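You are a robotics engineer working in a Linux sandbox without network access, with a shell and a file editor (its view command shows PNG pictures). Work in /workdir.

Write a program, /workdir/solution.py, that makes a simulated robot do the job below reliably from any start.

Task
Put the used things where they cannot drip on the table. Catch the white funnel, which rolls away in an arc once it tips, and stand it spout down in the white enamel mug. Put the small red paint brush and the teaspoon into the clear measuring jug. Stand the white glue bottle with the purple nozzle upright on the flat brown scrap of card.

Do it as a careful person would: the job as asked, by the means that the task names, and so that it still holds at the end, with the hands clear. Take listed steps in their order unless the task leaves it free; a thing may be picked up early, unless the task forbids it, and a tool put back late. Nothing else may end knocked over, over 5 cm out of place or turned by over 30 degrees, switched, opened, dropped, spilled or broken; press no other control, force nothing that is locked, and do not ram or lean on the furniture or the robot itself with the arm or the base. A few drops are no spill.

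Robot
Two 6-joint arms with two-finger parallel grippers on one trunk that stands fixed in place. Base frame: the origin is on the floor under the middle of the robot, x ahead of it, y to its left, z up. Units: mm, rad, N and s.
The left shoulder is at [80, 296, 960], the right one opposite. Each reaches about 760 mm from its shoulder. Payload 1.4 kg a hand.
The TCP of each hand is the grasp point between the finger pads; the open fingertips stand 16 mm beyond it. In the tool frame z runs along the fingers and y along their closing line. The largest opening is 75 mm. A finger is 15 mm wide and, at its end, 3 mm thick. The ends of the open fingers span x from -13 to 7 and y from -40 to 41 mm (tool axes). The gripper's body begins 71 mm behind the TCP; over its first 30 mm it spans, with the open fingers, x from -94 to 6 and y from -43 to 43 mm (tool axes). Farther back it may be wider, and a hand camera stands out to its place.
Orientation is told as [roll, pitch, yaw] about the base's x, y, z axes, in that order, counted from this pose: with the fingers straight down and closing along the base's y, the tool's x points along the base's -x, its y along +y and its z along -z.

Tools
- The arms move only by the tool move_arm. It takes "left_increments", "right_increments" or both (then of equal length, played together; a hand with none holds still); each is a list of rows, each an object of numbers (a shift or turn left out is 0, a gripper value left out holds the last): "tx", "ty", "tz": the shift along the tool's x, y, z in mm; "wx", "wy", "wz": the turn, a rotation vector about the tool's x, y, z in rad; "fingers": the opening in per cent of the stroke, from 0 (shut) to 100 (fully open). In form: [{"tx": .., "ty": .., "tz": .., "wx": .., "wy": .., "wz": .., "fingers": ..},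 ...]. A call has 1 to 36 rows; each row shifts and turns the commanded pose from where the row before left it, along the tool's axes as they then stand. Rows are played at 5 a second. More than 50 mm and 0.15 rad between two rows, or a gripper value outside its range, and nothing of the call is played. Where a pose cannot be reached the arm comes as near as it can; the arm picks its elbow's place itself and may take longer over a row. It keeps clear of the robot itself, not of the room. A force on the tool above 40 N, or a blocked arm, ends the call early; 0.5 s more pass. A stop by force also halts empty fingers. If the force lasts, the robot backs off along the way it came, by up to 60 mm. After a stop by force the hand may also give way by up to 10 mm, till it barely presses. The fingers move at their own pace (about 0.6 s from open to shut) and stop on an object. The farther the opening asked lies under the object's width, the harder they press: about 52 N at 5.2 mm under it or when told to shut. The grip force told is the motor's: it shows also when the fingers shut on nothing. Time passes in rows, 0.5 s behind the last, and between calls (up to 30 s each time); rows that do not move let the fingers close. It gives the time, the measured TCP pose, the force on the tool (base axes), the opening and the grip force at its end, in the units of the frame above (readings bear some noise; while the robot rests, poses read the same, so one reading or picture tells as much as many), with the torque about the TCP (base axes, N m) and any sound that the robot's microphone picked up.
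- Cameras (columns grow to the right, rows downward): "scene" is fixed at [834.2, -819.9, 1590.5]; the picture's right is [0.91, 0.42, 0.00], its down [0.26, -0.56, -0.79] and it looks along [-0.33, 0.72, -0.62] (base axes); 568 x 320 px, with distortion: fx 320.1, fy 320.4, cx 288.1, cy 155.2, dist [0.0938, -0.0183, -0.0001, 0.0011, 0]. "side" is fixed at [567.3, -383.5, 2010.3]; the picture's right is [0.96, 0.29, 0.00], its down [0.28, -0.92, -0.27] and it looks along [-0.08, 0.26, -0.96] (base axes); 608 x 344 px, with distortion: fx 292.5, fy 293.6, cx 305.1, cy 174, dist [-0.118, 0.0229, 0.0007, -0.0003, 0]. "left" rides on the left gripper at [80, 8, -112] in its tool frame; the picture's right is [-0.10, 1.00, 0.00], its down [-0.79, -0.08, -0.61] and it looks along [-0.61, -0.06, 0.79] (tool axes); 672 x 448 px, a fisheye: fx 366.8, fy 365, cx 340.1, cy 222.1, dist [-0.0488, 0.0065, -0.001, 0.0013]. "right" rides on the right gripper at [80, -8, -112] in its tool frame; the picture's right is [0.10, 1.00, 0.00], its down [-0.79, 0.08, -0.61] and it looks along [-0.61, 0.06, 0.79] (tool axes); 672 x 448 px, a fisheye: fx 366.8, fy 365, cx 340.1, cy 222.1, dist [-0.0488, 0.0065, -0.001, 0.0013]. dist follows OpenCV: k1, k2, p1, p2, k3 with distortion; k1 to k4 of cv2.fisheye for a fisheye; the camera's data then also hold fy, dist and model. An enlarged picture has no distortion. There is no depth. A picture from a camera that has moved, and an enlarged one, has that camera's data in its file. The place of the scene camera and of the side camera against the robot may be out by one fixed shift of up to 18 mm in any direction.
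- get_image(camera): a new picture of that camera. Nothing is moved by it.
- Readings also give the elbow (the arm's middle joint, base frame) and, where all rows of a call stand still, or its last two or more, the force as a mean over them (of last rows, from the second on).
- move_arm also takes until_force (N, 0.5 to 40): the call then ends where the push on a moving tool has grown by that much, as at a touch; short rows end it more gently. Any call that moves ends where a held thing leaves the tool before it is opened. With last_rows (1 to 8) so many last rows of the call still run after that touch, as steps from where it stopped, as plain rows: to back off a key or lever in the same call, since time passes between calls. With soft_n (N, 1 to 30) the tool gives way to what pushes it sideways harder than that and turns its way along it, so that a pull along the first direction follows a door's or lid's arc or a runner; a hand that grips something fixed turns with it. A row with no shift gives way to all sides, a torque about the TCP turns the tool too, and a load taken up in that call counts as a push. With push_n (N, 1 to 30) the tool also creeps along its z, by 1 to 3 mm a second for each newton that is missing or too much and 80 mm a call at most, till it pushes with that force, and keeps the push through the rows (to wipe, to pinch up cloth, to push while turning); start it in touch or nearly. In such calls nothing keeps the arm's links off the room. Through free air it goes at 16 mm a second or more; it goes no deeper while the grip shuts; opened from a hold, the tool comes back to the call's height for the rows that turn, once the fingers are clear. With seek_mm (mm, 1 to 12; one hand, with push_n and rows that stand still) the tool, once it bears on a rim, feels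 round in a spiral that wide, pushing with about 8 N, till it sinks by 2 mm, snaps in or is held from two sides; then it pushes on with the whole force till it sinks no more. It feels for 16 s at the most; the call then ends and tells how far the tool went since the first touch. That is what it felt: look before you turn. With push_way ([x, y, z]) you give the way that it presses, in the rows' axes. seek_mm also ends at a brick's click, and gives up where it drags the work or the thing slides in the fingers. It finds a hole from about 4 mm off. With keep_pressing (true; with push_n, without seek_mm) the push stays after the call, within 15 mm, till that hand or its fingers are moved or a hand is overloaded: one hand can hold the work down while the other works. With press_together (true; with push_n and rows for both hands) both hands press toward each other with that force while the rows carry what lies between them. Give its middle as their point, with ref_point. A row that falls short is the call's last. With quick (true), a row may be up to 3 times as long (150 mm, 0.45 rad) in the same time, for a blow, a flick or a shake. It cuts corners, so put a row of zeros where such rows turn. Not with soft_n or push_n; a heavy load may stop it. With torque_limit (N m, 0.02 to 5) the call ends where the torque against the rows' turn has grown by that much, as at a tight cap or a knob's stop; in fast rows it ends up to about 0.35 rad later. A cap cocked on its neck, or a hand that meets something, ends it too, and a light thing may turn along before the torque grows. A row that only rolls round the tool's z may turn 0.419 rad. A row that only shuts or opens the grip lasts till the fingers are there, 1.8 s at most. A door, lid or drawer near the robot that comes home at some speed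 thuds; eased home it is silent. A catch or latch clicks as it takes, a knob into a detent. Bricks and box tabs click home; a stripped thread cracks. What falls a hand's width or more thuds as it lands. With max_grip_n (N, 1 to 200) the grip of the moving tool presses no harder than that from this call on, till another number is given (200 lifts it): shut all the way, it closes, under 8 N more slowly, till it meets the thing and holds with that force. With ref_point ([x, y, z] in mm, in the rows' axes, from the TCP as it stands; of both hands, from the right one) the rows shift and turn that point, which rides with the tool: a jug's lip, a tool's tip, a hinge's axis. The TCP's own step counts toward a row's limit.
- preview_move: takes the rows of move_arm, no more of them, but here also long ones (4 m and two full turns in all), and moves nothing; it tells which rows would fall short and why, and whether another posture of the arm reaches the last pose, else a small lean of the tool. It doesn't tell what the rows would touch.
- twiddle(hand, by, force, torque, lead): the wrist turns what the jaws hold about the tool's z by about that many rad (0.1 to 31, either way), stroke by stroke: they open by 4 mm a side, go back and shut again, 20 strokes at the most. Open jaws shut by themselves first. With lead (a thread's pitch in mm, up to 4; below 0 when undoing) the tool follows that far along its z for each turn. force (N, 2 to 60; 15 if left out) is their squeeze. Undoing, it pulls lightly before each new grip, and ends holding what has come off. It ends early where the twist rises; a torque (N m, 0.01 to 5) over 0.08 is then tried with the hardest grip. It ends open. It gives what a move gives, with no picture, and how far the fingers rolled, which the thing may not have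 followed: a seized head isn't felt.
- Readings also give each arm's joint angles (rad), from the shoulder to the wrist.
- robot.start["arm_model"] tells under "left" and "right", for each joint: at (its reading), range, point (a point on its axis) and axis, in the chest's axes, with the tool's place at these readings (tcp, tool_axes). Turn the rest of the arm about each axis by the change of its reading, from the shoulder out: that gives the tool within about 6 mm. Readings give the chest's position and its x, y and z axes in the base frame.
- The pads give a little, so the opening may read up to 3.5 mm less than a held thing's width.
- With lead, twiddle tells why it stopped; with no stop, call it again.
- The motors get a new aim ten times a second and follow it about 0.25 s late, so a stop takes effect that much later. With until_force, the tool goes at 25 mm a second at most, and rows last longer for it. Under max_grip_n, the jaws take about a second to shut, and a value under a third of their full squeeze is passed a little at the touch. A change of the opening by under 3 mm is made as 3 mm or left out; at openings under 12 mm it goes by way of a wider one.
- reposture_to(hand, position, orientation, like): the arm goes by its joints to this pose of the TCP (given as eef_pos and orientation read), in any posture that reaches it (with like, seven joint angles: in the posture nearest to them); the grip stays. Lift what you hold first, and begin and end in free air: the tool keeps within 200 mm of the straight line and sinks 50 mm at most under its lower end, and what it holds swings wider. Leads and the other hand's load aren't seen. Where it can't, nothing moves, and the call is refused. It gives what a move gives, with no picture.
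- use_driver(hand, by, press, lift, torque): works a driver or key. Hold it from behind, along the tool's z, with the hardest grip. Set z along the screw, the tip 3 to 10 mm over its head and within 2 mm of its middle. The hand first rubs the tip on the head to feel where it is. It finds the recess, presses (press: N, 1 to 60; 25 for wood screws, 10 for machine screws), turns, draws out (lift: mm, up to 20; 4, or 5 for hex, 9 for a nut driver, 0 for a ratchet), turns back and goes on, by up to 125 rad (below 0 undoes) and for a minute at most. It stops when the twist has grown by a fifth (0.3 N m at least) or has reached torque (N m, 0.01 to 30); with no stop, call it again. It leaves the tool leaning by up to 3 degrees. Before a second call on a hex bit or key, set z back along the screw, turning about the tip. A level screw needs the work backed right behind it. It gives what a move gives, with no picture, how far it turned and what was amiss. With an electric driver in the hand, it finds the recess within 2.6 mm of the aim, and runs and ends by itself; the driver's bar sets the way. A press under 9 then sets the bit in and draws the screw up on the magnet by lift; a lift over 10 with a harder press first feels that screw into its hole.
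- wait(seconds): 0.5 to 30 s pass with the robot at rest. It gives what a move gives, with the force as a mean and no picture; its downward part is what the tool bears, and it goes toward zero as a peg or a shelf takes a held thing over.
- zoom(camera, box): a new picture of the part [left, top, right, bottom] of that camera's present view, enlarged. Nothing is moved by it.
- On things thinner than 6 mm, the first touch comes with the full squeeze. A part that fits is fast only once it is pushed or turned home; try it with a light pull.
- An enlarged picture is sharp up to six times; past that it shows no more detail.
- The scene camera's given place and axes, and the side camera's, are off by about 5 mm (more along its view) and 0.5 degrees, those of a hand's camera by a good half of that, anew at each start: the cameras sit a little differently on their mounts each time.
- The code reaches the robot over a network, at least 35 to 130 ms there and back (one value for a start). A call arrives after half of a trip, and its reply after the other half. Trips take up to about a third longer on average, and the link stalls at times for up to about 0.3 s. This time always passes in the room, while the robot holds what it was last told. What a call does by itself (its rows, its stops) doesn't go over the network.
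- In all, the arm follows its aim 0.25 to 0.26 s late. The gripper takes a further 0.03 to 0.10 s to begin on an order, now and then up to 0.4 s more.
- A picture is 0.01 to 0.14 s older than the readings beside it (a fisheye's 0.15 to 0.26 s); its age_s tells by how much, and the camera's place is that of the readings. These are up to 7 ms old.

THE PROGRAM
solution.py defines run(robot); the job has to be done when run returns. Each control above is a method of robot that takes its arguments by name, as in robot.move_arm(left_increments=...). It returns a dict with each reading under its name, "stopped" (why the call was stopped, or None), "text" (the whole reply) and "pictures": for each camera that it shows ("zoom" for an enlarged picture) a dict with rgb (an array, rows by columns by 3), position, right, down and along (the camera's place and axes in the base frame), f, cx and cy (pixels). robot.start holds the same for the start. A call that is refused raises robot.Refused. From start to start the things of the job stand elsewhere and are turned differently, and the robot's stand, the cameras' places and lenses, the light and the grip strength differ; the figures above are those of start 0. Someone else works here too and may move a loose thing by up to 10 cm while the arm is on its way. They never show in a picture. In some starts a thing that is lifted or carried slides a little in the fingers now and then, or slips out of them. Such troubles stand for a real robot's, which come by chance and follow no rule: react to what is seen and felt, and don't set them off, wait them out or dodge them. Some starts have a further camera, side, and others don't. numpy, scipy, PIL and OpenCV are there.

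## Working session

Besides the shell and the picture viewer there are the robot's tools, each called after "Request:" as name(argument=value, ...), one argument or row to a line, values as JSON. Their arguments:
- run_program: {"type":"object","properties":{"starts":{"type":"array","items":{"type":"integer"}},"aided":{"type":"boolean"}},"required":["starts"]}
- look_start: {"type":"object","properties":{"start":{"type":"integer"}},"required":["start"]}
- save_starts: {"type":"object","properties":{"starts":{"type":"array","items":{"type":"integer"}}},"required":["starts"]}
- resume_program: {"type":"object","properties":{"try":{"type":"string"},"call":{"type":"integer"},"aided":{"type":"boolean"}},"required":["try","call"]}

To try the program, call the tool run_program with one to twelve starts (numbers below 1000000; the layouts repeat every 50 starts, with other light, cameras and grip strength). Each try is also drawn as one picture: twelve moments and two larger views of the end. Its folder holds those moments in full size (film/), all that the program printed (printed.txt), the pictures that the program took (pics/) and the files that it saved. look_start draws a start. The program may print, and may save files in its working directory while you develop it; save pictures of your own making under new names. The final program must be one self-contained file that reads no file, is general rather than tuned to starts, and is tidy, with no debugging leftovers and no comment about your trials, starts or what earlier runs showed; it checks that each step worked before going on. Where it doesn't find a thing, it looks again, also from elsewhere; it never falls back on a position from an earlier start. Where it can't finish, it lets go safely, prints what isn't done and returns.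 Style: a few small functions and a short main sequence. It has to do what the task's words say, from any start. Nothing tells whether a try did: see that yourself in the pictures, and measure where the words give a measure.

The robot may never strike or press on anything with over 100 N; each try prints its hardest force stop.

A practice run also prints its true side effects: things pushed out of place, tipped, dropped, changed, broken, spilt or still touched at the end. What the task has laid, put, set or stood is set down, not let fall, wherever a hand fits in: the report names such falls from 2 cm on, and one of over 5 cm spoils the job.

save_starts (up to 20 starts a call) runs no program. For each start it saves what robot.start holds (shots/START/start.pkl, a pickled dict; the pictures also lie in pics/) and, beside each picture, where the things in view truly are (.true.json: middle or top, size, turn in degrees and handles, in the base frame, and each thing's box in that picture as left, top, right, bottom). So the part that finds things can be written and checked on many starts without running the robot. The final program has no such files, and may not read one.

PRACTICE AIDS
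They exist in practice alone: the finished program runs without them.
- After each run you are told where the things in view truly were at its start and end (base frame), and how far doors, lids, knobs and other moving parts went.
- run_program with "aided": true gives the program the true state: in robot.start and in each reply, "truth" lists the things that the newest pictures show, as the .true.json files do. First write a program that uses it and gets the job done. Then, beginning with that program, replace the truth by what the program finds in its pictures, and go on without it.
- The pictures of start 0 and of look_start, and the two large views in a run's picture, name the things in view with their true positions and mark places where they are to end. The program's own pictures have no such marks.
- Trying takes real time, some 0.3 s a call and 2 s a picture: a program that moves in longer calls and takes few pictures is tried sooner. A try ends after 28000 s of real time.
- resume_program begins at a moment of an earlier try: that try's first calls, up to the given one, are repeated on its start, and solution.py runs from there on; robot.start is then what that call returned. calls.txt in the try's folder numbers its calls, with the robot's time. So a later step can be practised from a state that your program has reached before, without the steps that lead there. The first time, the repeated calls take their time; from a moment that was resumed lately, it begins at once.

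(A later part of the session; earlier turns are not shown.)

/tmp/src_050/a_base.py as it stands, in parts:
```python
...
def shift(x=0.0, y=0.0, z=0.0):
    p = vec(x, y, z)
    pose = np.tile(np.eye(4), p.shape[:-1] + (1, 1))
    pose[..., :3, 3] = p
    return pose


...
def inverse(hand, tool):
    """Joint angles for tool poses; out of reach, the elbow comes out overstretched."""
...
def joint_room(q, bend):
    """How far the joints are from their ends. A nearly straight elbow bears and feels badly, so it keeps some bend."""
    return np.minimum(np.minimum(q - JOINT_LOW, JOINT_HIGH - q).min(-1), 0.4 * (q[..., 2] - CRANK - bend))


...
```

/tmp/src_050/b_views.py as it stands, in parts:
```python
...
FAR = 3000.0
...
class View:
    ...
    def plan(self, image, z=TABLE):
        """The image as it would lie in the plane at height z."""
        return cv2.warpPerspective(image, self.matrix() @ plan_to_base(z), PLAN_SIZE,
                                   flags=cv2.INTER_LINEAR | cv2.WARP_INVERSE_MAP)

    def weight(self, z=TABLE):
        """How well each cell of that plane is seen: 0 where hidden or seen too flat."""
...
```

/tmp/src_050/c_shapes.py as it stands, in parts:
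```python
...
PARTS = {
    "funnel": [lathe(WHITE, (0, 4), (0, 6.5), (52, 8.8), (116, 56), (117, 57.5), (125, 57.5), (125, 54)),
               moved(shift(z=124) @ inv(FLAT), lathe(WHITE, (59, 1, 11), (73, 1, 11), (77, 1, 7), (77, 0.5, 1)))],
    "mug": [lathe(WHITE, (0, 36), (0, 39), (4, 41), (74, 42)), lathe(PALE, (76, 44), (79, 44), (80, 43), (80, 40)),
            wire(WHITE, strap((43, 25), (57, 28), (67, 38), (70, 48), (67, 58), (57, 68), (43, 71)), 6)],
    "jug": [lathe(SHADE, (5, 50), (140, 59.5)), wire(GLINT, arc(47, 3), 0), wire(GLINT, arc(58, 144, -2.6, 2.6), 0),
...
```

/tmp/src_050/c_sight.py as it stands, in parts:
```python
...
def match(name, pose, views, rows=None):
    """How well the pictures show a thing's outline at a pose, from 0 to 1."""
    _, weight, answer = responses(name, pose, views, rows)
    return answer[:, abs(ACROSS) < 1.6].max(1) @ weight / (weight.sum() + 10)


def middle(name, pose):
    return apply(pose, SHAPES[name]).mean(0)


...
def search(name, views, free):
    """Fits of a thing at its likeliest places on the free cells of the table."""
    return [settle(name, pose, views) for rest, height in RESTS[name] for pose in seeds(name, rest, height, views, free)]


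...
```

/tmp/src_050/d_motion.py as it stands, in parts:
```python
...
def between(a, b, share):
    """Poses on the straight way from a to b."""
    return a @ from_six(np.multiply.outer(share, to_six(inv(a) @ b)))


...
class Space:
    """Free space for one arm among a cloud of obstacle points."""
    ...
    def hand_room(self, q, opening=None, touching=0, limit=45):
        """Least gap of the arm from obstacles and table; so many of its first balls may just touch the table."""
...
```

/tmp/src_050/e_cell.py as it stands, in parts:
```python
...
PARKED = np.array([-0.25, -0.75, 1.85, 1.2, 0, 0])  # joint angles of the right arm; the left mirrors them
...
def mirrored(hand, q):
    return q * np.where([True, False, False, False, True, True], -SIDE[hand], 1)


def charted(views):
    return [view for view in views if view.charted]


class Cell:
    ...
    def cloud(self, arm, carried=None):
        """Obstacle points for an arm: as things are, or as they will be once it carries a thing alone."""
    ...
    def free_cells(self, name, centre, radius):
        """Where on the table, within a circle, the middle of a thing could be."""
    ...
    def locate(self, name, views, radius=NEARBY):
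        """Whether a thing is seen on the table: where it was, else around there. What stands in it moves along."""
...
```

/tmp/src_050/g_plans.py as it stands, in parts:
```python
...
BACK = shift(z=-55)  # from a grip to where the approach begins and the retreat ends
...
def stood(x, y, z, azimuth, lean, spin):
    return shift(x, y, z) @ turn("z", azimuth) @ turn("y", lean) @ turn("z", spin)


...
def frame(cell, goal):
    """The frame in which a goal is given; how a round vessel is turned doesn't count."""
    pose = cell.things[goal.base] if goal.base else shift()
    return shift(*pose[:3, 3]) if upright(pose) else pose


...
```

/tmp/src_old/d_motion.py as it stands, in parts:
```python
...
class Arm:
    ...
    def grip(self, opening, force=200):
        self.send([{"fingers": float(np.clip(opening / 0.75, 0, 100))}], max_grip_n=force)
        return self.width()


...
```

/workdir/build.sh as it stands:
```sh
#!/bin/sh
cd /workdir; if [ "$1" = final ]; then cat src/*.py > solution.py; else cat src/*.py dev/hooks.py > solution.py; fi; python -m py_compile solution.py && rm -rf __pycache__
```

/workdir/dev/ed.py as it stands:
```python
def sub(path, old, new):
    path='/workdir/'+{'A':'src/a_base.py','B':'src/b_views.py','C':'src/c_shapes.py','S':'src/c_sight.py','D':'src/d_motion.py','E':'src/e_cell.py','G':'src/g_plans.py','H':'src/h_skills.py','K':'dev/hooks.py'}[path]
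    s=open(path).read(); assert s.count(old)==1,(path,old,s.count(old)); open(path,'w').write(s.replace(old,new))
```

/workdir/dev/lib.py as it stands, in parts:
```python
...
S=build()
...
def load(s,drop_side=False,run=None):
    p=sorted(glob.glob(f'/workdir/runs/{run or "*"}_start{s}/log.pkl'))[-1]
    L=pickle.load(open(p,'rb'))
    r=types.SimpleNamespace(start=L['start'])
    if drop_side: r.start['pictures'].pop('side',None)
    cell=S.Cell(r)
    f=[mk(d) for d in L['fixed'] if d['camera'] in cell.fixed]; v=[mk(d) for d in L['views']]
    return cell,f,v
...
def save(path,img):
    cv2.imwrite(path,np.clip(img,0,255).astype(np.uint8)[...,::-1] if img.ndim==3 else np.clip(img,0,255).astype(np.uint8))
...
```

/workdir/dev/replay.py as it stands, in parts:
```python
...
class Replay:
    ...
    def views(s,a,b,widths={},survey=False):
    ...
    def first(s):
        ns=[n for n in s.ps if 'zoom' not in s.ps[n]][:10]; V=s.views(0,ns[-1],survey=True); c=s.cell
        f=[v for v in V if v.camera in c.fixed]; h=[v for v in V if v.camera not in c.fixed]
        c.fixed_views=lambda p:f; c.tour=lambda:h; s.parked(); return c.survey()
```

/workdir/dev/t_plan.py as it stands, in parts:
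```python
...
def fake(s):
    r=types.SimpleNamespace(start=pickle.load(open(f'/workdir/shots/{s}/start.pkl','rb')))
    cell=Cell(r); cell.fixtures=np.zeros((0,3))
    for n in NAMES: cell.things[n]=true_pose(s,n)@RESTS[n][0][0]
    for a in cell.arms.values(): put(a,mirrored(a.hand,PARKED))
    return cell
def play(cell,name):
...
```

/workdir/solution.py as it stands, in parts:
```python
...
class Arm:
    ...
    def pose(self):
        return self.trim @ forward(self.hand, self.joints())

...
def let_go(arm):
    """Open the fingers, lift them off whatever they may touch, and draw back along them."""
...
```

View /workdir/dev/my.png

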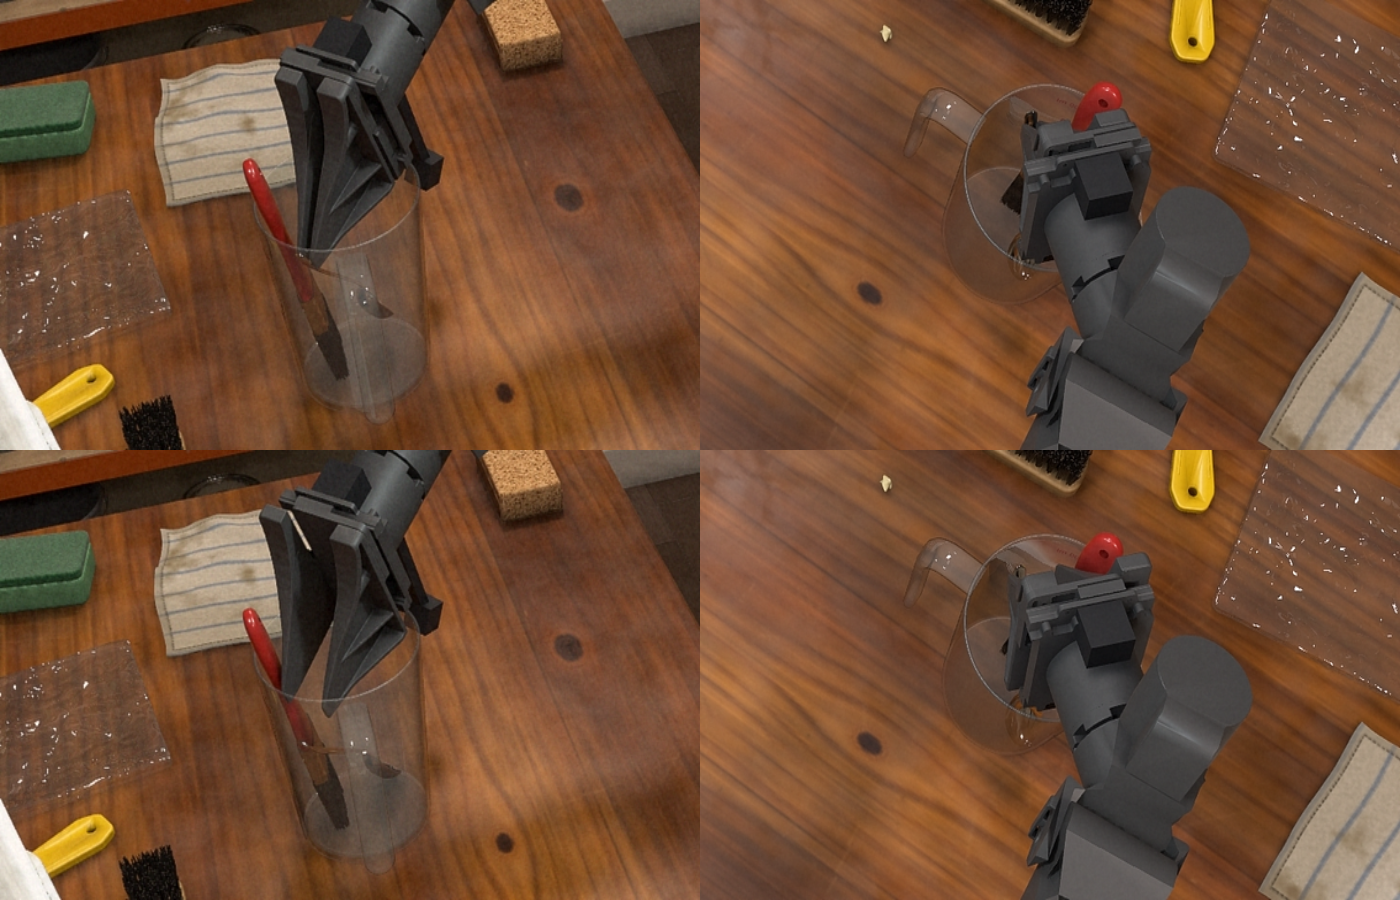

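```bash
cd /workdir/dev && cat > t_leave.py <<'EOF'
from t_plan import *
import t_plan
R=[]; ch=S.choose
def choose_(cell,name):
    j=ch(cell,name)
    if j.goal.base=='jug':
        T=frame(cell,j.goal)@j.down@j.hold; a=j.arm; row=[]
        sp=Space(a,cell.cloud(a,name))
        for lift in (8,20,30,40):
            L=shift(z=lift)@T; up=inverse(a.hand,between(T,L,np.linspace(0,1,6))); back=inverse(a.hand,between(L,L@BACK,np.linspace(0,1,12)))
            park=np.linspace(back[-1],mirrored(a.hand,PARKED),60)[:25]
            row+=[sp.hand_room(q,j.grip.opening).min() for q in (up,back,park)]+[100*joint_room(np.vstack([up,back]),0.1).min()]
        R.append((name,row))
    return j
t_plan.choose=choose_
for s in range(int(sys.argv[1]),int(sys.argv[2])):
    cell=fake(s); cell.things['funnel']=cell.things['mug']@shift(z=5); [play(cell,n) for n in('brush','spoon')]
pickle.dump(R,open('/tmp/leave%s.pkl'%sys.argv[1],'wb'))
EOF
export OMP_NUM_THREADS=1; (python3 t_leave.py 0 25 & python3 t_leave.py 25 50; wait); python3 - <<'EOF'
import pickle,numpy as np
np.set_printoptions(precision=0,suppress=True,linewidth=200)
R=pickle.load(open('/tmp/leave0.pkl','rb'))+pickle.load(open('/tmp/leave25.pkl','rb'))
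for n in('brush','spoon'):
    A=np.array([r[1] for r in R if r[0]==n]); print(n,len(A),'per lift 8,20,30,40: up back park joints'); print(np.percentile(A,[0,10,50],axis=0))
EOF
```

```text
brush 50 per lift 8,20,30,40: up back park joints
[[13. 13. 24. 19. 13. 13. 30. 15. 12. 12. 30. 10.  9.  9. 30.  4.]
 [14. 15. 25. 29. 14. 14. 30. 26. 14. 14. 30. 24. 13. 13. 30. 22.]
 [14. 19. 28. 46. 14. 28. 30. 45. 14. 28. 30. 44. 14. 27. 30. 42.]]
spoon 50 per lift 8,20,30,40: up back park joints
[[ 7. 13. 17. 16.  7. 15. 29. 12.  7. 17. 30.  8.  7. 20. 30.  1.]
 [11. 13. 22. 19. 11. 17. 30. 16. 11. 20. 30. 13. 11. 24. 30.  8.]
 [14. 18. 25. 31. 14. 21. 30. 29. 14. 24. 30. 27. 14. 27. 30. 25.]]
```

```bash
cd /workdir/dev && python3 - <<'EOF'
from ed import sub
sub('H','def let_go(arm):','def let_go(arm, lift=8):')
sub('H','lifted = shift(z=8) @ arm.pose()','lifted = shift(z=lift) @ arm.pose()')
sub('H','''    let_go(arm)
    cell.park(arm)


def hand_over''','''    let_go(arm, 25 if job.goal.base == "jug" else 8)  # in the jug the fingers first have to clear its rim
    cell.park(arm)


def hand_over''')
EOF
cd .. && ./build.sh final && diff /tmp/solution_050.py solution.py
```

```text
1361c1361
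< def let_go(arm):
---
> def let_go(arm, lift=8):
1365c1365
<     lifted = shift(z=8) @ arm.pose()
---
>     lifted = shift(z=lift) @ arm.pose()
1391c1391
<     let_go(arm)
---
>     let_go(arm, 25 if job.goal.base == "jug" else 8)  # in the jug the fingers first have to clear its rim
```

Request:
run_program(
  starts=[6143,6144,6145,6146,6147,6188],
)

```text
start 6143: the program ran to its end; ended at 522 s after 489 calls; force stops 0; side effects: none; picture: runs/056_start6143/film.png
truly, at the start (base frame, mm): funnel middle [509.0, 56.0, 942.0], turned 37.0 degrees; enamel mug middle [599.0, 295.0, 920.0], turned -123.0 degrees; paint brush middle [486.0, -394.0, 887.0], turned 38.0 degrees; measuring jug middle [671.0, -333.0, 952.0], turned -94.0 degrees; teaspoon middle [494.0, -59.0, 887.0], turned 0.0 degrees; glue bottle middle [474.0, 344.0, 967.0], turned -15.0 degrees; scrap card middle [729.0, 90.0, 881.0], turned -90.0 degrees; sanding block middle [480.0, -650.0, 895.0], turned -90.0 degrees
truly, at the end (base frame, mm): funnel middle [614.0, 303.0, 946.0], turned -43.0 degrees; enamel mug middle [599.0, 295.0, 920.0], turned -123.0 degrees; paint brush middle [707.0, -319.0, 970.0], turned -179.0 degrees; measuring jug middle [671.0, -333.0, 952.0], turned -94.0 degrees; teaspoon middle [680.0, -319.0, 948.0], turned 173.0 degrees; glue bottle middle [728.0, 92.0, 970.0], turned -20.0 degrees; scrap card middle [729.0, 90.0, 881.0], turned -90.0 degrees
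truly, parts that move: cooler latch turns from 0 (shut) to 90 (open) degrees: -0 at the start, -0 to -0 on the way, -0 at the end; tool case clasp turns from 0 (shut) to 75 (open) degrees: 0 at the start, 0 to 0 on the way, 0 at the end; plain end carrying handle turns from 0 (shut) to 168 (open) degrees: -0 at the start, -0 to -0 on the way, -0 at the end; tool case lid turns from 0 (shut) to 105 (open) degrees: -0 at the start, -0 to -0 on the way, -0 at the end; cooler lid turns from 0 (shut) to 100 (open) degrees: -0 at the start, -0 to -0 on the way, -0 at the end; drain end carrying handle turns from 0 (shut) to 168 (open) degrees: -0 at the start, -0 to -0 on the way, -0 at the end

start 6144: the program ran to its end; ended at 459 s after 446 calls; force stops 0; side effects: none; picture: runs/056_start6144/film.png
truly, at the start (base frame, mm): funnel middle [569.0, -155.0, 942.0], turned -1.0 degrees; enamel mug middle [621.0, 258.0, 920.0], turned -178.0 degrees; paint brush middle [412.0, -384.0, 887.0], turned -99.0 degrees; measuring jug middle [529.0, -444.0, 952.0], turned 91.0 degrees; teaspoon middle [408.0, -163.0, 887.0], turned 71.0 degrees; glue bottle middle [433.0, 141.0, 967.0], turned 15.0 degrees; scrap card middle [729.0, 40.0, 881.0], turned -90.0 degrees; sanding block middle [480.0, -700.0, 895.0], turned -90.0 degrees
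truly, at the end (base frame, mm): funnel middle [628.0, 248.0, 946.0], turned -117.0 degrees; enamel mug middle [621.0, 258.0, 920.0], turned -178.0 degrees; paint brush middle [566.0, -468.0, 971.0], turned 180.0 degrees; measuring jug middle [529.0, -444.0, 952.0], turned 91.0 degrees; teaspoon middle [534.0, -468.0, 940.0], turned 147.0 degrees; glue bottle middle [720.0, 41.0, 970.0], turned -25.0 degrees; scrap card middle [729.0, 40.0, 881.0], turned -90.0 degrees
truly, parts that move: cooler latch turns from 0 (shut) to 90 (open) degrees: -0 at the start, -0 to -0 on the way, -0 at the end; tool case clasp turns from 0 (shut) to 75 (open) degrees: 0 at the start, 0 to 0 on the way, 0 at the end; tool case lid turns from 0 (shut) to 105 (open) degrees: -0 at the start, -0 to -0 on the way, -0 at the end; plain end carrying handle turns from 0 (shut) to 168 (open) degrees: -0 at the start, -0 to -0 on the way, -0 at the end; cooler lid turns from 0 (shut) to 100 (open) degrees: -0 at the start, -0 to -0 on the way, -0 at the end; drain end carrying handle turns from 0 (shut) to 168 (open) degrees: -0 at the start, -0 to -0 on the way, -0 at the end
deliver funnel - the funnel has moved

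start 6145: the program ran to its end; ended at 637 s after 546 calls; force stops 0; side effects: none; picture: runs/056_start6145/film.png
truly, at the start (base frame, mm): funnel middle [540.0, 2.0, 942.0], turned 173.0 degrees; enamel mug middle [590.0, 396.0, 920.0], turned -52.0 degrees; paint brush middle [434.0, -350.0, 887.0], turned -82.0 degrees; measuring jug middle [633.0, -250.0, 952.0], turned -14.0 degrees; teaspoon middle [391.0, 33.0, 887.0], turned 131.0 degrees; glue bottle middle [399.0, 191.0, 967.0], turned 69.0 degrees; scrap card middle [679.0, 140.0, 881.0], turned -90.0 degrees; sanding block middle [430.0, -600.0, 895.0], turned -90.0 degrees
truly, at the end (base frame, mm): funnel middle [586.0, 401.0, 946.0], turned -36.0 degrees; enamel mug middle [590.0, 396.0, 920.0], turned -52.0 degrees; paint brush middle [655.0, -244.0, 970.0], turned -173.0 degrees; measuring jug middle [633.0, -250.0, 952.0], turned -14.0 degrees; teaspoon middle [623.0, -238.0, 936.0], turned -153.0 degrees; glue bottle middle [678.0, 142.0, 970.0], turned 93.0 degrees; scrap card middle [679.0, 140.0, 881.0], turned -90.0 degrees; sanding block middle [430.0, -600.0, 895.0], turned -90.0 degrees
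truly, parts that move: cooler latch turns from 0 (shut) to 90 (open) degrees: -0 at the start, -0 to -0 on the way, -0 at the end; tool case clasp turns from 0 (shut) to 75 (open) degrees: 0 at the start, 0 to 0 on the way, 0 at the end; plain end carrying handle turns from 0 (shut) to 168 (open) degrees: -0 at the start, -0 to -0 on the way, -0 at the end; tool case lid turns from 0 (shut) to 105 (open) degrees: -0 at the start, -0 to -0 on the way, -0 at the end; cooler lid turns from 0 (shut) to 100 (open) degrees: -0 at the start, -0 to -0 on the way, -0 at the end; drain end carrying handle turns from 0 (shut) to 168 (open) degrees: -0 at the start, -0 to -0 on the way, -0 at the end
deliver brush - the brush has moved
deliver spoon - the right arm stopped: stopped in row 15 (right hand): the held thing left the tool; the commanded pose is now the measured one

start 6146: the program ran to its end; ended at 609 s after 480 calls; force stops 0; side effects: none; picture: runs/056_start6146/film.png
truly, at the start (base frame, mm): funnel middle [553.0, -18.0, 942.0], turned -97.0 degrees; enamel mug middle [478.0, 292.0, 920.0], turned 101.0 degrees; paint brush middle [453.0, -351.0, 887.0], turned -93.0 degrees; measuring jug middle [646.0, -238.0, 952.0], turned 79.0 degrees; teaspoon middle [437.0, -193.0, 887.0], turned 11.0 degrees; glue bottle middle [464.0, 444.0, 967.0], turned 38.0 degrees; scrap card middle [729.0, 140.0, 881.0], turned -90.0 degrees; sanding block middle [480.0, -600.0, 895.0], turned -90.0 degrees
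truly, at the end (base frame, mm): funnel middle [483.0, 267.0, 946.0], turned -85.0 degrees; enamel mug middle [478.0, 292.0, 920.0], turned 101.0 degrees; paint brush middle [678.0, -259.0, 970.0], turned 178.0 degrees; measuring jug middle [646.0, -238.0, 952.0], turned 79.0 degrees; teaspoon middle [662.0, -244.0, 947.0], turned -158.0 degrees; glue bottle middle [731.0, 139.0, 970.0], turned -22.0 degrees; scrap card middle [729.0, 140.0, 881.0], turned -90.0 degrees; sanding block middle [480.0, -600.0, 895.0], turned -90.0 degrees
truly, parts that move: cooler latch turns from 0 (shut) to 90 (open) degrees: -0 at the start, -0 to -0 on the way, -0 at the end; tool case clasp turns from 0 (shut) to 75 (open) degrees: 0 at the start, 0 to 0 on the way, 0 at the end; plain end carrying handle turns from 0 (shut) to 168 (open) degrees: -0 at the start, -0 to -0 on the way, -0 at the end; cooler lid turns from 0 (shut) to 100 (open) degrees: -0 at the start, -0 to -0 on the way, -0 at the end; drain end carrying handle turns from 0 (shut) to 168 (open) degrees: -0 at the start, -0 to -0 on the way, -0 at the end
deliver spoon - the right arm stopped: stopped in row 12 (right hand): the held thing left the tool; the commanded pose is now the measured one

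start 6147: the program ran to its end; ended at 1131 s after 824 calls; force stops 0; side effects: none; picture: runs/056_start6147/film.png
truly, at the start (base frame, mm): funnel middle [593.0, 1.0, 942.0], turned -78.0 degrees; enamel mug middle [626.0, 390.0, 920.0], turned -117.0 degrees; paint brush middle [407.0, -388.0, 887.0], turned 96.0 degrees; measuring jug middle [680.0, -279.0, 952.0], turned 148.0 degrees; teaspoon middle [433.0, -132.0, 887.0], turned -152.0 degrees; glue bottle middle [465.0, 239.0, 967.0], turned 2.0 degrees; scrap card middle [729.0, 140.0, 881.0], turned -90.0 degrees; sanding block middle [480.0, -600.0, 895.0], turned -90.0 degrees
truly, at the end (base frame, mm): funnel middle [626.0, 412.0, 946.0], turned 139.0 degrees; enamel mug middle [626.0, 390.0, 920.0], turned -117.0 degrees; paint brush middle [664.0, -291.0, 963.0], turned 179.0 degrees; measuring jug middle [635.0, -281.0, 952.0], turned 145.0 degrees; teaspoon middle [642.0, -273.0, 938.0], turned -155.0 degrees; glue bottle middle [732.0, 144.0, 970.0], turned -16.0 degrees; scrap card middle [729.0, 140.0, 881.0], turned -90.0 degrees; sanding block middle [480.0, -600.0, 895.0], turned -90.0 degrees
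truly, parts that move: cooler latch turns from 0 (shut) to 90 (open) degrees: -0 at the start, -0 to -0 on the way, -0 at the end; tool case clasp turns from 0 (shut) to 75 (open) degrees: 0 at the start, 0 to 0 on the way, 0 at the end; plain end carrying handle turns from 0 (shut) to 168 (open) degrees: -0 at the start, -0 to -0 on the way, -0 at the end; cooler lid turns from 0 (shut) to 100 (open) degrees: -0 at the start, -0 to -0 on the way, -0 at the end; tool case lid turns from 0 (shut) to 105 (open) degrees: -0 at the start, -0 to -0 on the way, -0 at the end; drain end carrying handle turns from 0 (shut) to 168 (open) degrees: -0 at the start, -0 to -0 on the way, -0 at the end
deliver spoon - the right arm stopped: stopped in row 1 (right hand): the held thing left the tool; the commanded pose is now the measured one
deliver spoon - the spoon or the jug is not to be seen
deliver spoon - the spoon or the jug is not to be seen
deliver spoon - the spoon or the jug is not to be seen
deliver spoon - the spoon or the jug is not to be seen
deliver spoon - the spoon or the jug is not to be seen
deliver spoon - something is in the way of the right arm

start 6188: the program ran to its end; ended at 634 s after 626 calls; force stops 0; side effects: none; picture: runs/056_start6188/film.png
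truly, at the start (base frame, mm): funnel middle [576.0, 60.0, 942.0], turned -137.0 degrees; enamel mug middle [567.0, 325.0, 920.0], turned -2.0 degrees; paint brush middle [431.0, -246.0, 887.0], turned -66.0 degrees; measuring jug middle [705.0, -151.0, 952.0], turned 89.0 degrees; teaspoon middle [437.0, -72.0, 887.0], turned -73.0 degrees; glue bottle middle [451.0, 462.0, 967.0], turned -129.0 degrees; scrap card middle [729.0, 190.0, 881.0], turned -90.0 degrees; sanding block middle [480.0, -550.0, 895.0], turned -90.0 degrees
truly, at the end (base frame, mm): funnel middle [543.0, 319.0, 946.0], turned -140.0 degrees; enamel mug middle [567.0, 325.0, 920.0], turned -2.0 degrees; paint brush middle [749.0, -171.0, 972.0], turned 173.0 degrees; measuring jug middle [705.0, -151.0, 952.0], turned 89.0 degrees; teaspoon middle [726.0, -166.0, 954.0], turned 8.0 degrees; glue bottle middle [731.0, 193.0, 970.0], turned 169.0 degrees; scrap card middle [729.0, 190.0, 881.0], turned -90.0 degrees; sanding block middle [480.0, -550.0, 895.0], turned -90.0 degrees
truly, parts that move: cooler latch turns from 0 (shut) to 90 (open) degrees: -0 at the start, -0 to -0 on the way, -0 at the end; tool case clasp turns from 0 (shut) to 75 (open) degrees: 0 at the start, 0 to 0 on the way, 0 at the end; drain end carrying handle turns from 0 (shut) to 168 (open) degrees: -0 at the start, -0 to -0 on the way, -0 at the end; cooler lid turns from 0 (shut) to 100 (open) degrees: -0 at the start, -0 to -0 on the way, -0 at the end
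deliver spoon - the spoon has moved
```

```bash
cd /workdir && awk '{print $1,$2,$4}' runs/056_start6147/calls.txt | awk 'BEGIN{p=""}{k=substr($3,1,1); if(k=="m"||k=="r"){printf "%s ",$2} else if(p=="m"){printf "|c%s| ",$1}; p=(k=="r")?"m":k}' | fold -w 220 | sed -n 3,7p; python3 -c "
import cv2
im=cv2.imread('runs/056_start6147/film.png'); cv2.imwrite('dev/my.png',im[:595])"
```

```text
70| 248.4 |c177| 252.9 254.2 255.2 257.3 258.5 |c188| 269.2 273.2 274.5 |c197| 279.2 281.0 282.5 284.3 285.6 287.2 288.4 289.5 290.9 293.0 297.1 |c215| 325.3 329.4 |c241| 334.7 |c248| 339.2 340.5 341.7 343.0 344.2 345.3 
347.3 348.6 |c262| 355.2 356.2 357.5 360.2 364.3 |c273| 373.6 |c288| 378.1 |c291| 384.2 |c294| 390.9 |c297| 394.5 |c300| 401.8 409.0 |c304| 413.6 |c307| 419.7 |c310| 426.4 |c313| 429.9 |c316| 437.2 |c319| 454.5 |c334| 45
9.0 |c337| 465.1 |c340| 471.8 |c343| 475.3 |c346| 482.6 489.9 |c350| 494.4 |c353| 500.4 |c356| 507.1 |c359| 510.6 |c362| 517.9 |c365| 534.4 |c380| 538.9 |c383| 545.0 |c386| 551.7 |c389| 555.2 |c392| 562.5 569.8 |c396| 57
4.3 |c399| 580.4 |c402| 587.0 |c405| 590.5 |c408| 597.8 |c411| 614.3 |c426| 618.8 |c429| 624.9 |c432| 631.6 |c435| 635.1 |c438| 642.4 649.7 |c442| 654.2 |c445| 660.2 |c448| 666.9 |c451| 670.4 |c454| 677.7 |c457| 694.5 |c
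472| 699.1 |c475| 705.2 |c478| 711.9 |c481| 715.3 |c484| 722.6 729.9 |c488| 734.4 |c491| 740.4 |c494| 747.2 |c497| 750.8 |c500| 758.1 |c503| 774.4 |c518| 779.0 |c521| 785.1 |c524| 791.8 |c527| 795.5 |c530| 802.7 810.0 |c
```

View /workdir/dev/my.png

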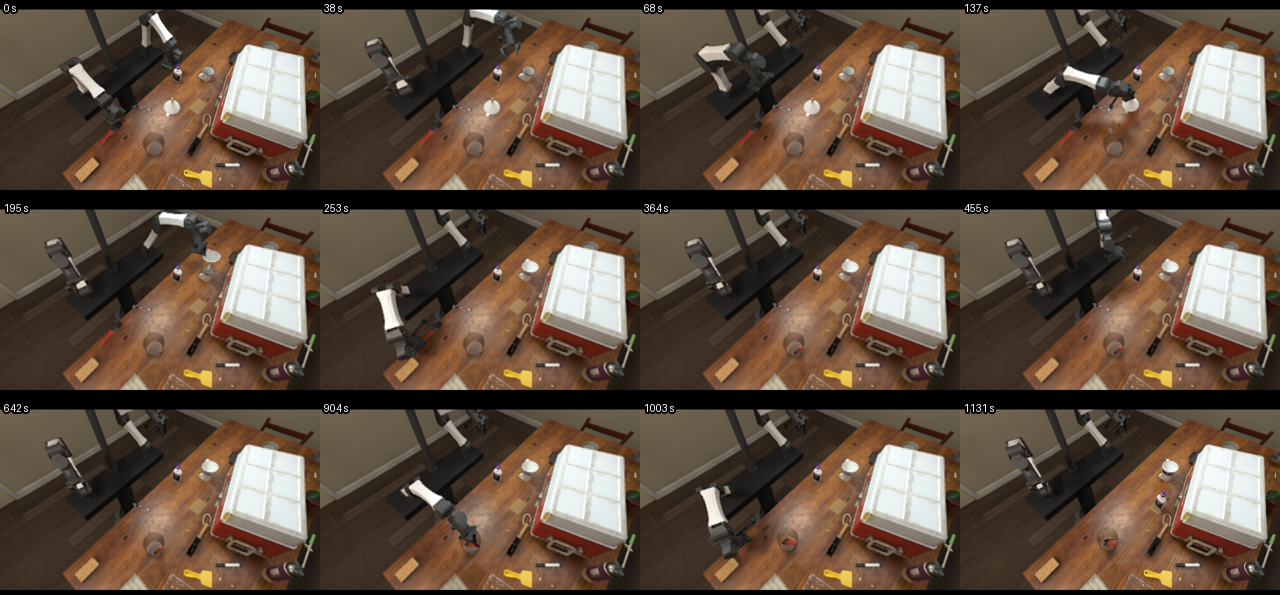

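Request:
save_starts(
  starts=[6147],
)

```text
shots/6147: start.pkl, pics/000_scene.true.json, pics/000_right.true.json, pics/000_left.true.json, pics/000_side.true.json
```

```bash
cd /workdir && awk '{print $1,$2,$4}' runs/056_start6147/calls.txt | awk 'BEGIN{p=""}{k=substr($3,1,1); if(k=="m"||k=="r"){printf "%s ",$2} else if(p=="m"){printf "|c%s| ",$1}; p=(k=="r")?"m":k}' | fold -w 220 | sed -n 8,9p; cd dev && cat > t_6147.py <<'EOF'
from replay import *
r=Replay('056_start6147'); c=r.cell; V=r.first()
for n in PARTS:
    if n!='block': print(n,c.locate(n,V),middle(n,c.things[n]),round(match(n,c.things[n],charted(V)),2))
old=c.things.pop('spoon'); c.things['funnel']=c.things['mug']@shift(z=7); c.things['brush']=c.things['jug']@stood(0,0,5,0,.35,0); c.done={'funnel','brush'}
out=[]
for lo,hi in((273,317),(319,363),(503,547)):
    V=charted(r.views(lo,hi,survey=True)); print(lo,len(V),[v.camera[:2] for v in V])
    place,before=c.first_seen['spoon']
    F=search('spoon',V,c.free_cells('spoon',0,FAR))
    for f in F: print('   %.2f'%f.match,middle('spoon',f.pose),f.pose[:3,2],'before %.2f'%match('spoon',f.pose,before))
    print('  jug',c.locate('jug',V),c.things['jug'][:3,3])
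    if lo==273:
        pickle.dump((V,c.things,c.built,c.first_seen),open('/tmp/s6147.pkl','wb'))
        tot=sum(v.plan(v.rgb).astype(np.float32)*v.weight()[...,None] for v in V)/(sum(v.weight() for v in V)[...,None]+1e-3)
        free=c.free_cells('spoon',0,FAR); tot[~free]*=0.6
        save('/workdir/dev/my.png',cv2.resize(tot[:330,130:620],None,fx=2.4,fy=2.4,interpolation=cv2.INTER_CUBIC))
EOF
OMP_NUM_THREADS=1 python3 t_6147.py
```

```text
534| 814.5 |c537| 820.7 |c540| 827.4 |c543| 830.9 |c546| 838.1 857.1 860.9 |c551| 866.0 867.2 |c559| 871.6 872.9 874.1 875.4 876.4 878.5 879.7 |c572| 888.1 890.0 891.2 |c581| 896.0 897.2 899.0 901.5 903.8 905.0 910.3 911
.5 |c596| 920.1 922.4 923.6 |c605| 936.2 937.5 938.7 |c615| 943.1 944.5 |c623| 949.3 950.5 951.7 954.0 955.2 957.3 961.6 |c636| 975.3 980.1 |c656| 985.1 986.4 987.7 |c665| 992.1 993.4 994.6 995.8 997.1 998.1 1000.2 1001.
funnel True [588.88  14.45 917.17] 0.68
mug True [625.95 400.76 921.05] 0.58
jug True [ 677.87 -276.05  958.44] 0.56
bottle True [461.62 243.01 955.03] 0.54
brush True [ 404.78 -380.62  886.51] 0.59
spoon True [ 416.96 -136.17  887.03] 0.51
card True [727.17 146.65 882.  ] 0.69
273 24 ['si', 'si', 'si', 'si', 'si', 'si', 'sc', 'sc', 'sc', 'sc', 'sc', 'sc', 'sc', 'sc', 'le', 'le', 'le', 'le', 'le', 'ri', 'ri', 'ri', 'ri', 'ri']
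   0.33 [ 432.61 -123.08  887.03] [0.96 0.29 0.  ] before 0.16
   0.31 [ 785.72 -569.25  887.03] [-0.99  0.13  0.  ] before 0.36
   0.38 [834.6   31.66 887.03] [-0.47  0.88  0.  ] before 0.42
   0.32 [ 435.15 -123.98  886.82] [0.95 0.31 0.07] before 0.25
   0.34 [ 775.62 -627.85  886.82] [-0.99  0.1   0.07] before 0.33
   0.28 [ 691.33 -492.13  886.82] [-0.19 -0.98  0.07] before 0.31
  jug True [ 689.44 -282.57  880.  ]
319 24 ['si', 'si', 'si', 'si', 'si', 'si', 'sc', 'sc', 'sc', 'sc', 'sc', 'sc', 'sc', 'sc', 'le', 'le', 'le', 'le', 'le', 'ri', 'ri', 'ri', 'ri', 'ri']
   0.39 [ 425.21 -126.02  887.03] [0.95 0.31 0.  ] before 0.22
   0.31 [ 784.48 -569.15  887.03] [-0.99  0.13  0.  ] before 0.37
   0.25 [ 714.85 -504.95  887.03] [ 1.   -0.09  0.  ] before 0.26
   0.32 [ 435.88 -122.44  886.82] [0.96 0.26 0.07] before 0.20
   0.35 [ 775.84 -628.11  886.82] [-0.99  0.1   0.07] before 0.33
   0.28 [ 689.08 -497.63  886.82] [-0.13 -0.99  0.07] before 0.30
  jug True [ 689.5  -282.64  880.  ]
503 24 ['si', 'si', 'si', 'si', 'si', 'si', 'sc', 'sc', 'sc', 'sc', 'sc', 'sc', 'sc', 'sc', 'le', 'le', 'le', 'le', 'le', 'ri', 'ri', 'ri', 'ri', 'ri']
   0.40 [ 424.01 -125.14  887.03] [0.95 0.3  0.  ] before 0.21
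   0.32 [ 785.01 -569.42  887.03] [-0.99  0.13  0.  ] before 0.37
   0.26 [ 713.89 -504.86  887.03] [ 1.  -0.1  0. ] before 0.27
   0.32 [ 435.08 -124.03  886.82] [0.95 0.31 0.07] before 0.26
   0.35 [ 776.27 -628.49  886.82] [-0.99  0.1   0.07] before 0.32
   0.28 [ 690.46 -494.01  886.82] [-0.17 -0.98  0.07] before 0.31
  jug True [ 689.87 -282.85  880.  ]
```

View /workdir/dev/my.png

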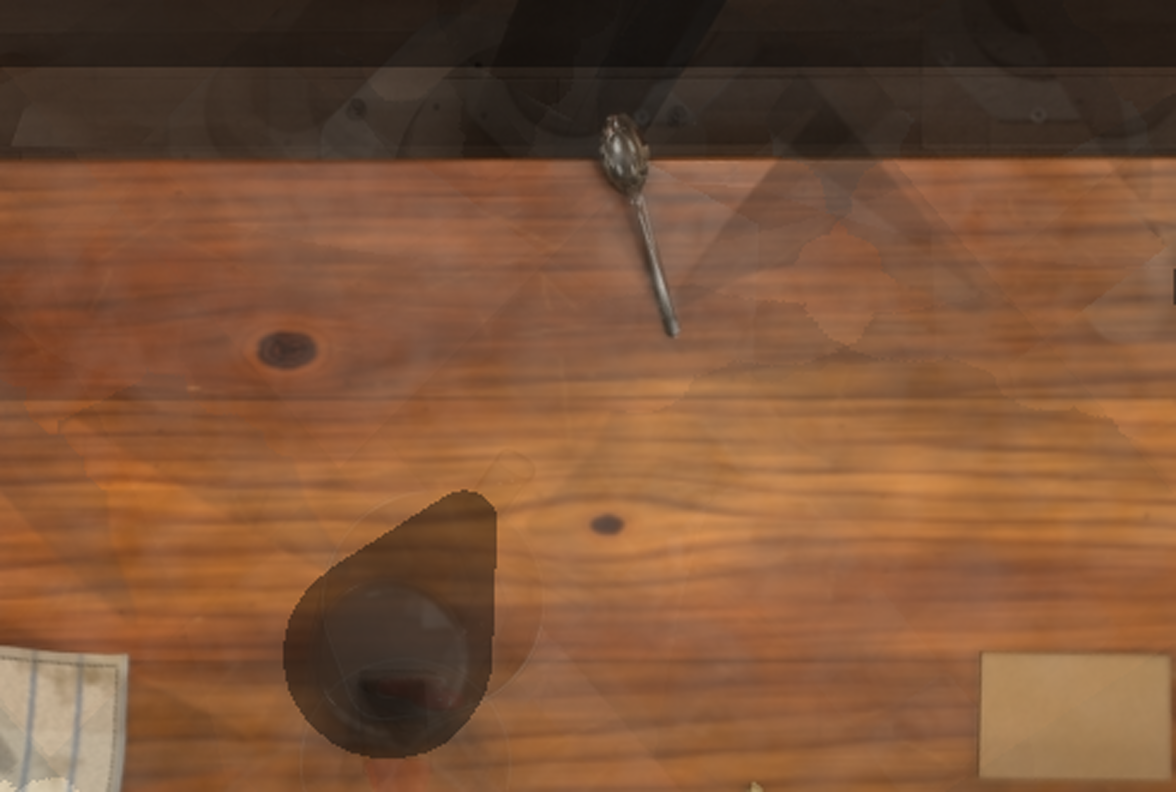

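```bash
cd /workdir; ls; ls src dev; wc -l src/*.py solution.py; ls tries 2>/dev/null | tail
```

```text
build.sh
dev
pics
runs
shots
solution.py
src
start0
dev:
__pycache__
cam.py
ed.py
ends.py
film.py
hooks.py
kin.py
lib.py
looks.py
main_aided.py
main_survey.py
mkcache.py
my.png
reg.py
replay.py
sheet.py
summ.py
t_6124.py
t_6124b.py
t_6124c.py
t_6124d.py
t_6138.py
t_6138b.py
t_6147.py
t_b.py
t_balls.py
t_c.py
t_crop.py
t_entry.py
t_fit.py
t_flip.py
t_fused.py
t_handy.py
t_hb1.py
t_height.py
t_hold.py
t_holdbench.py
t_hull.py
t_in.py
t_k.py
t_leave.py
t_model.py
t_opt.py
t_over.py
t_plan.py
t_q.py
t_rank.py
t_rank2.py
t_route.py
t_s.py
t_seek.py
t_seek2.py
t_settle.py
t_shape.py
t_shape2.py
t_shots.py
t_show.py
t_spin.py
t_x.py
test.json
x_spoon.py

src:
a_base.py
b_views.py
c_shapes.py
c_sight.py
d_motion.py
e_cell.py
g_plans.py
h_skills.py
   168 src/a_base.py
   209 src/b_views.py
    97 src/c_shapes.py
   184 src/c_sight.py
   160 src/d_motion.py
   200 src/e_cell.py
   215 src/g_plans.py
   277 src/h_skills.py
  1510 solution.py
  3020 total
```

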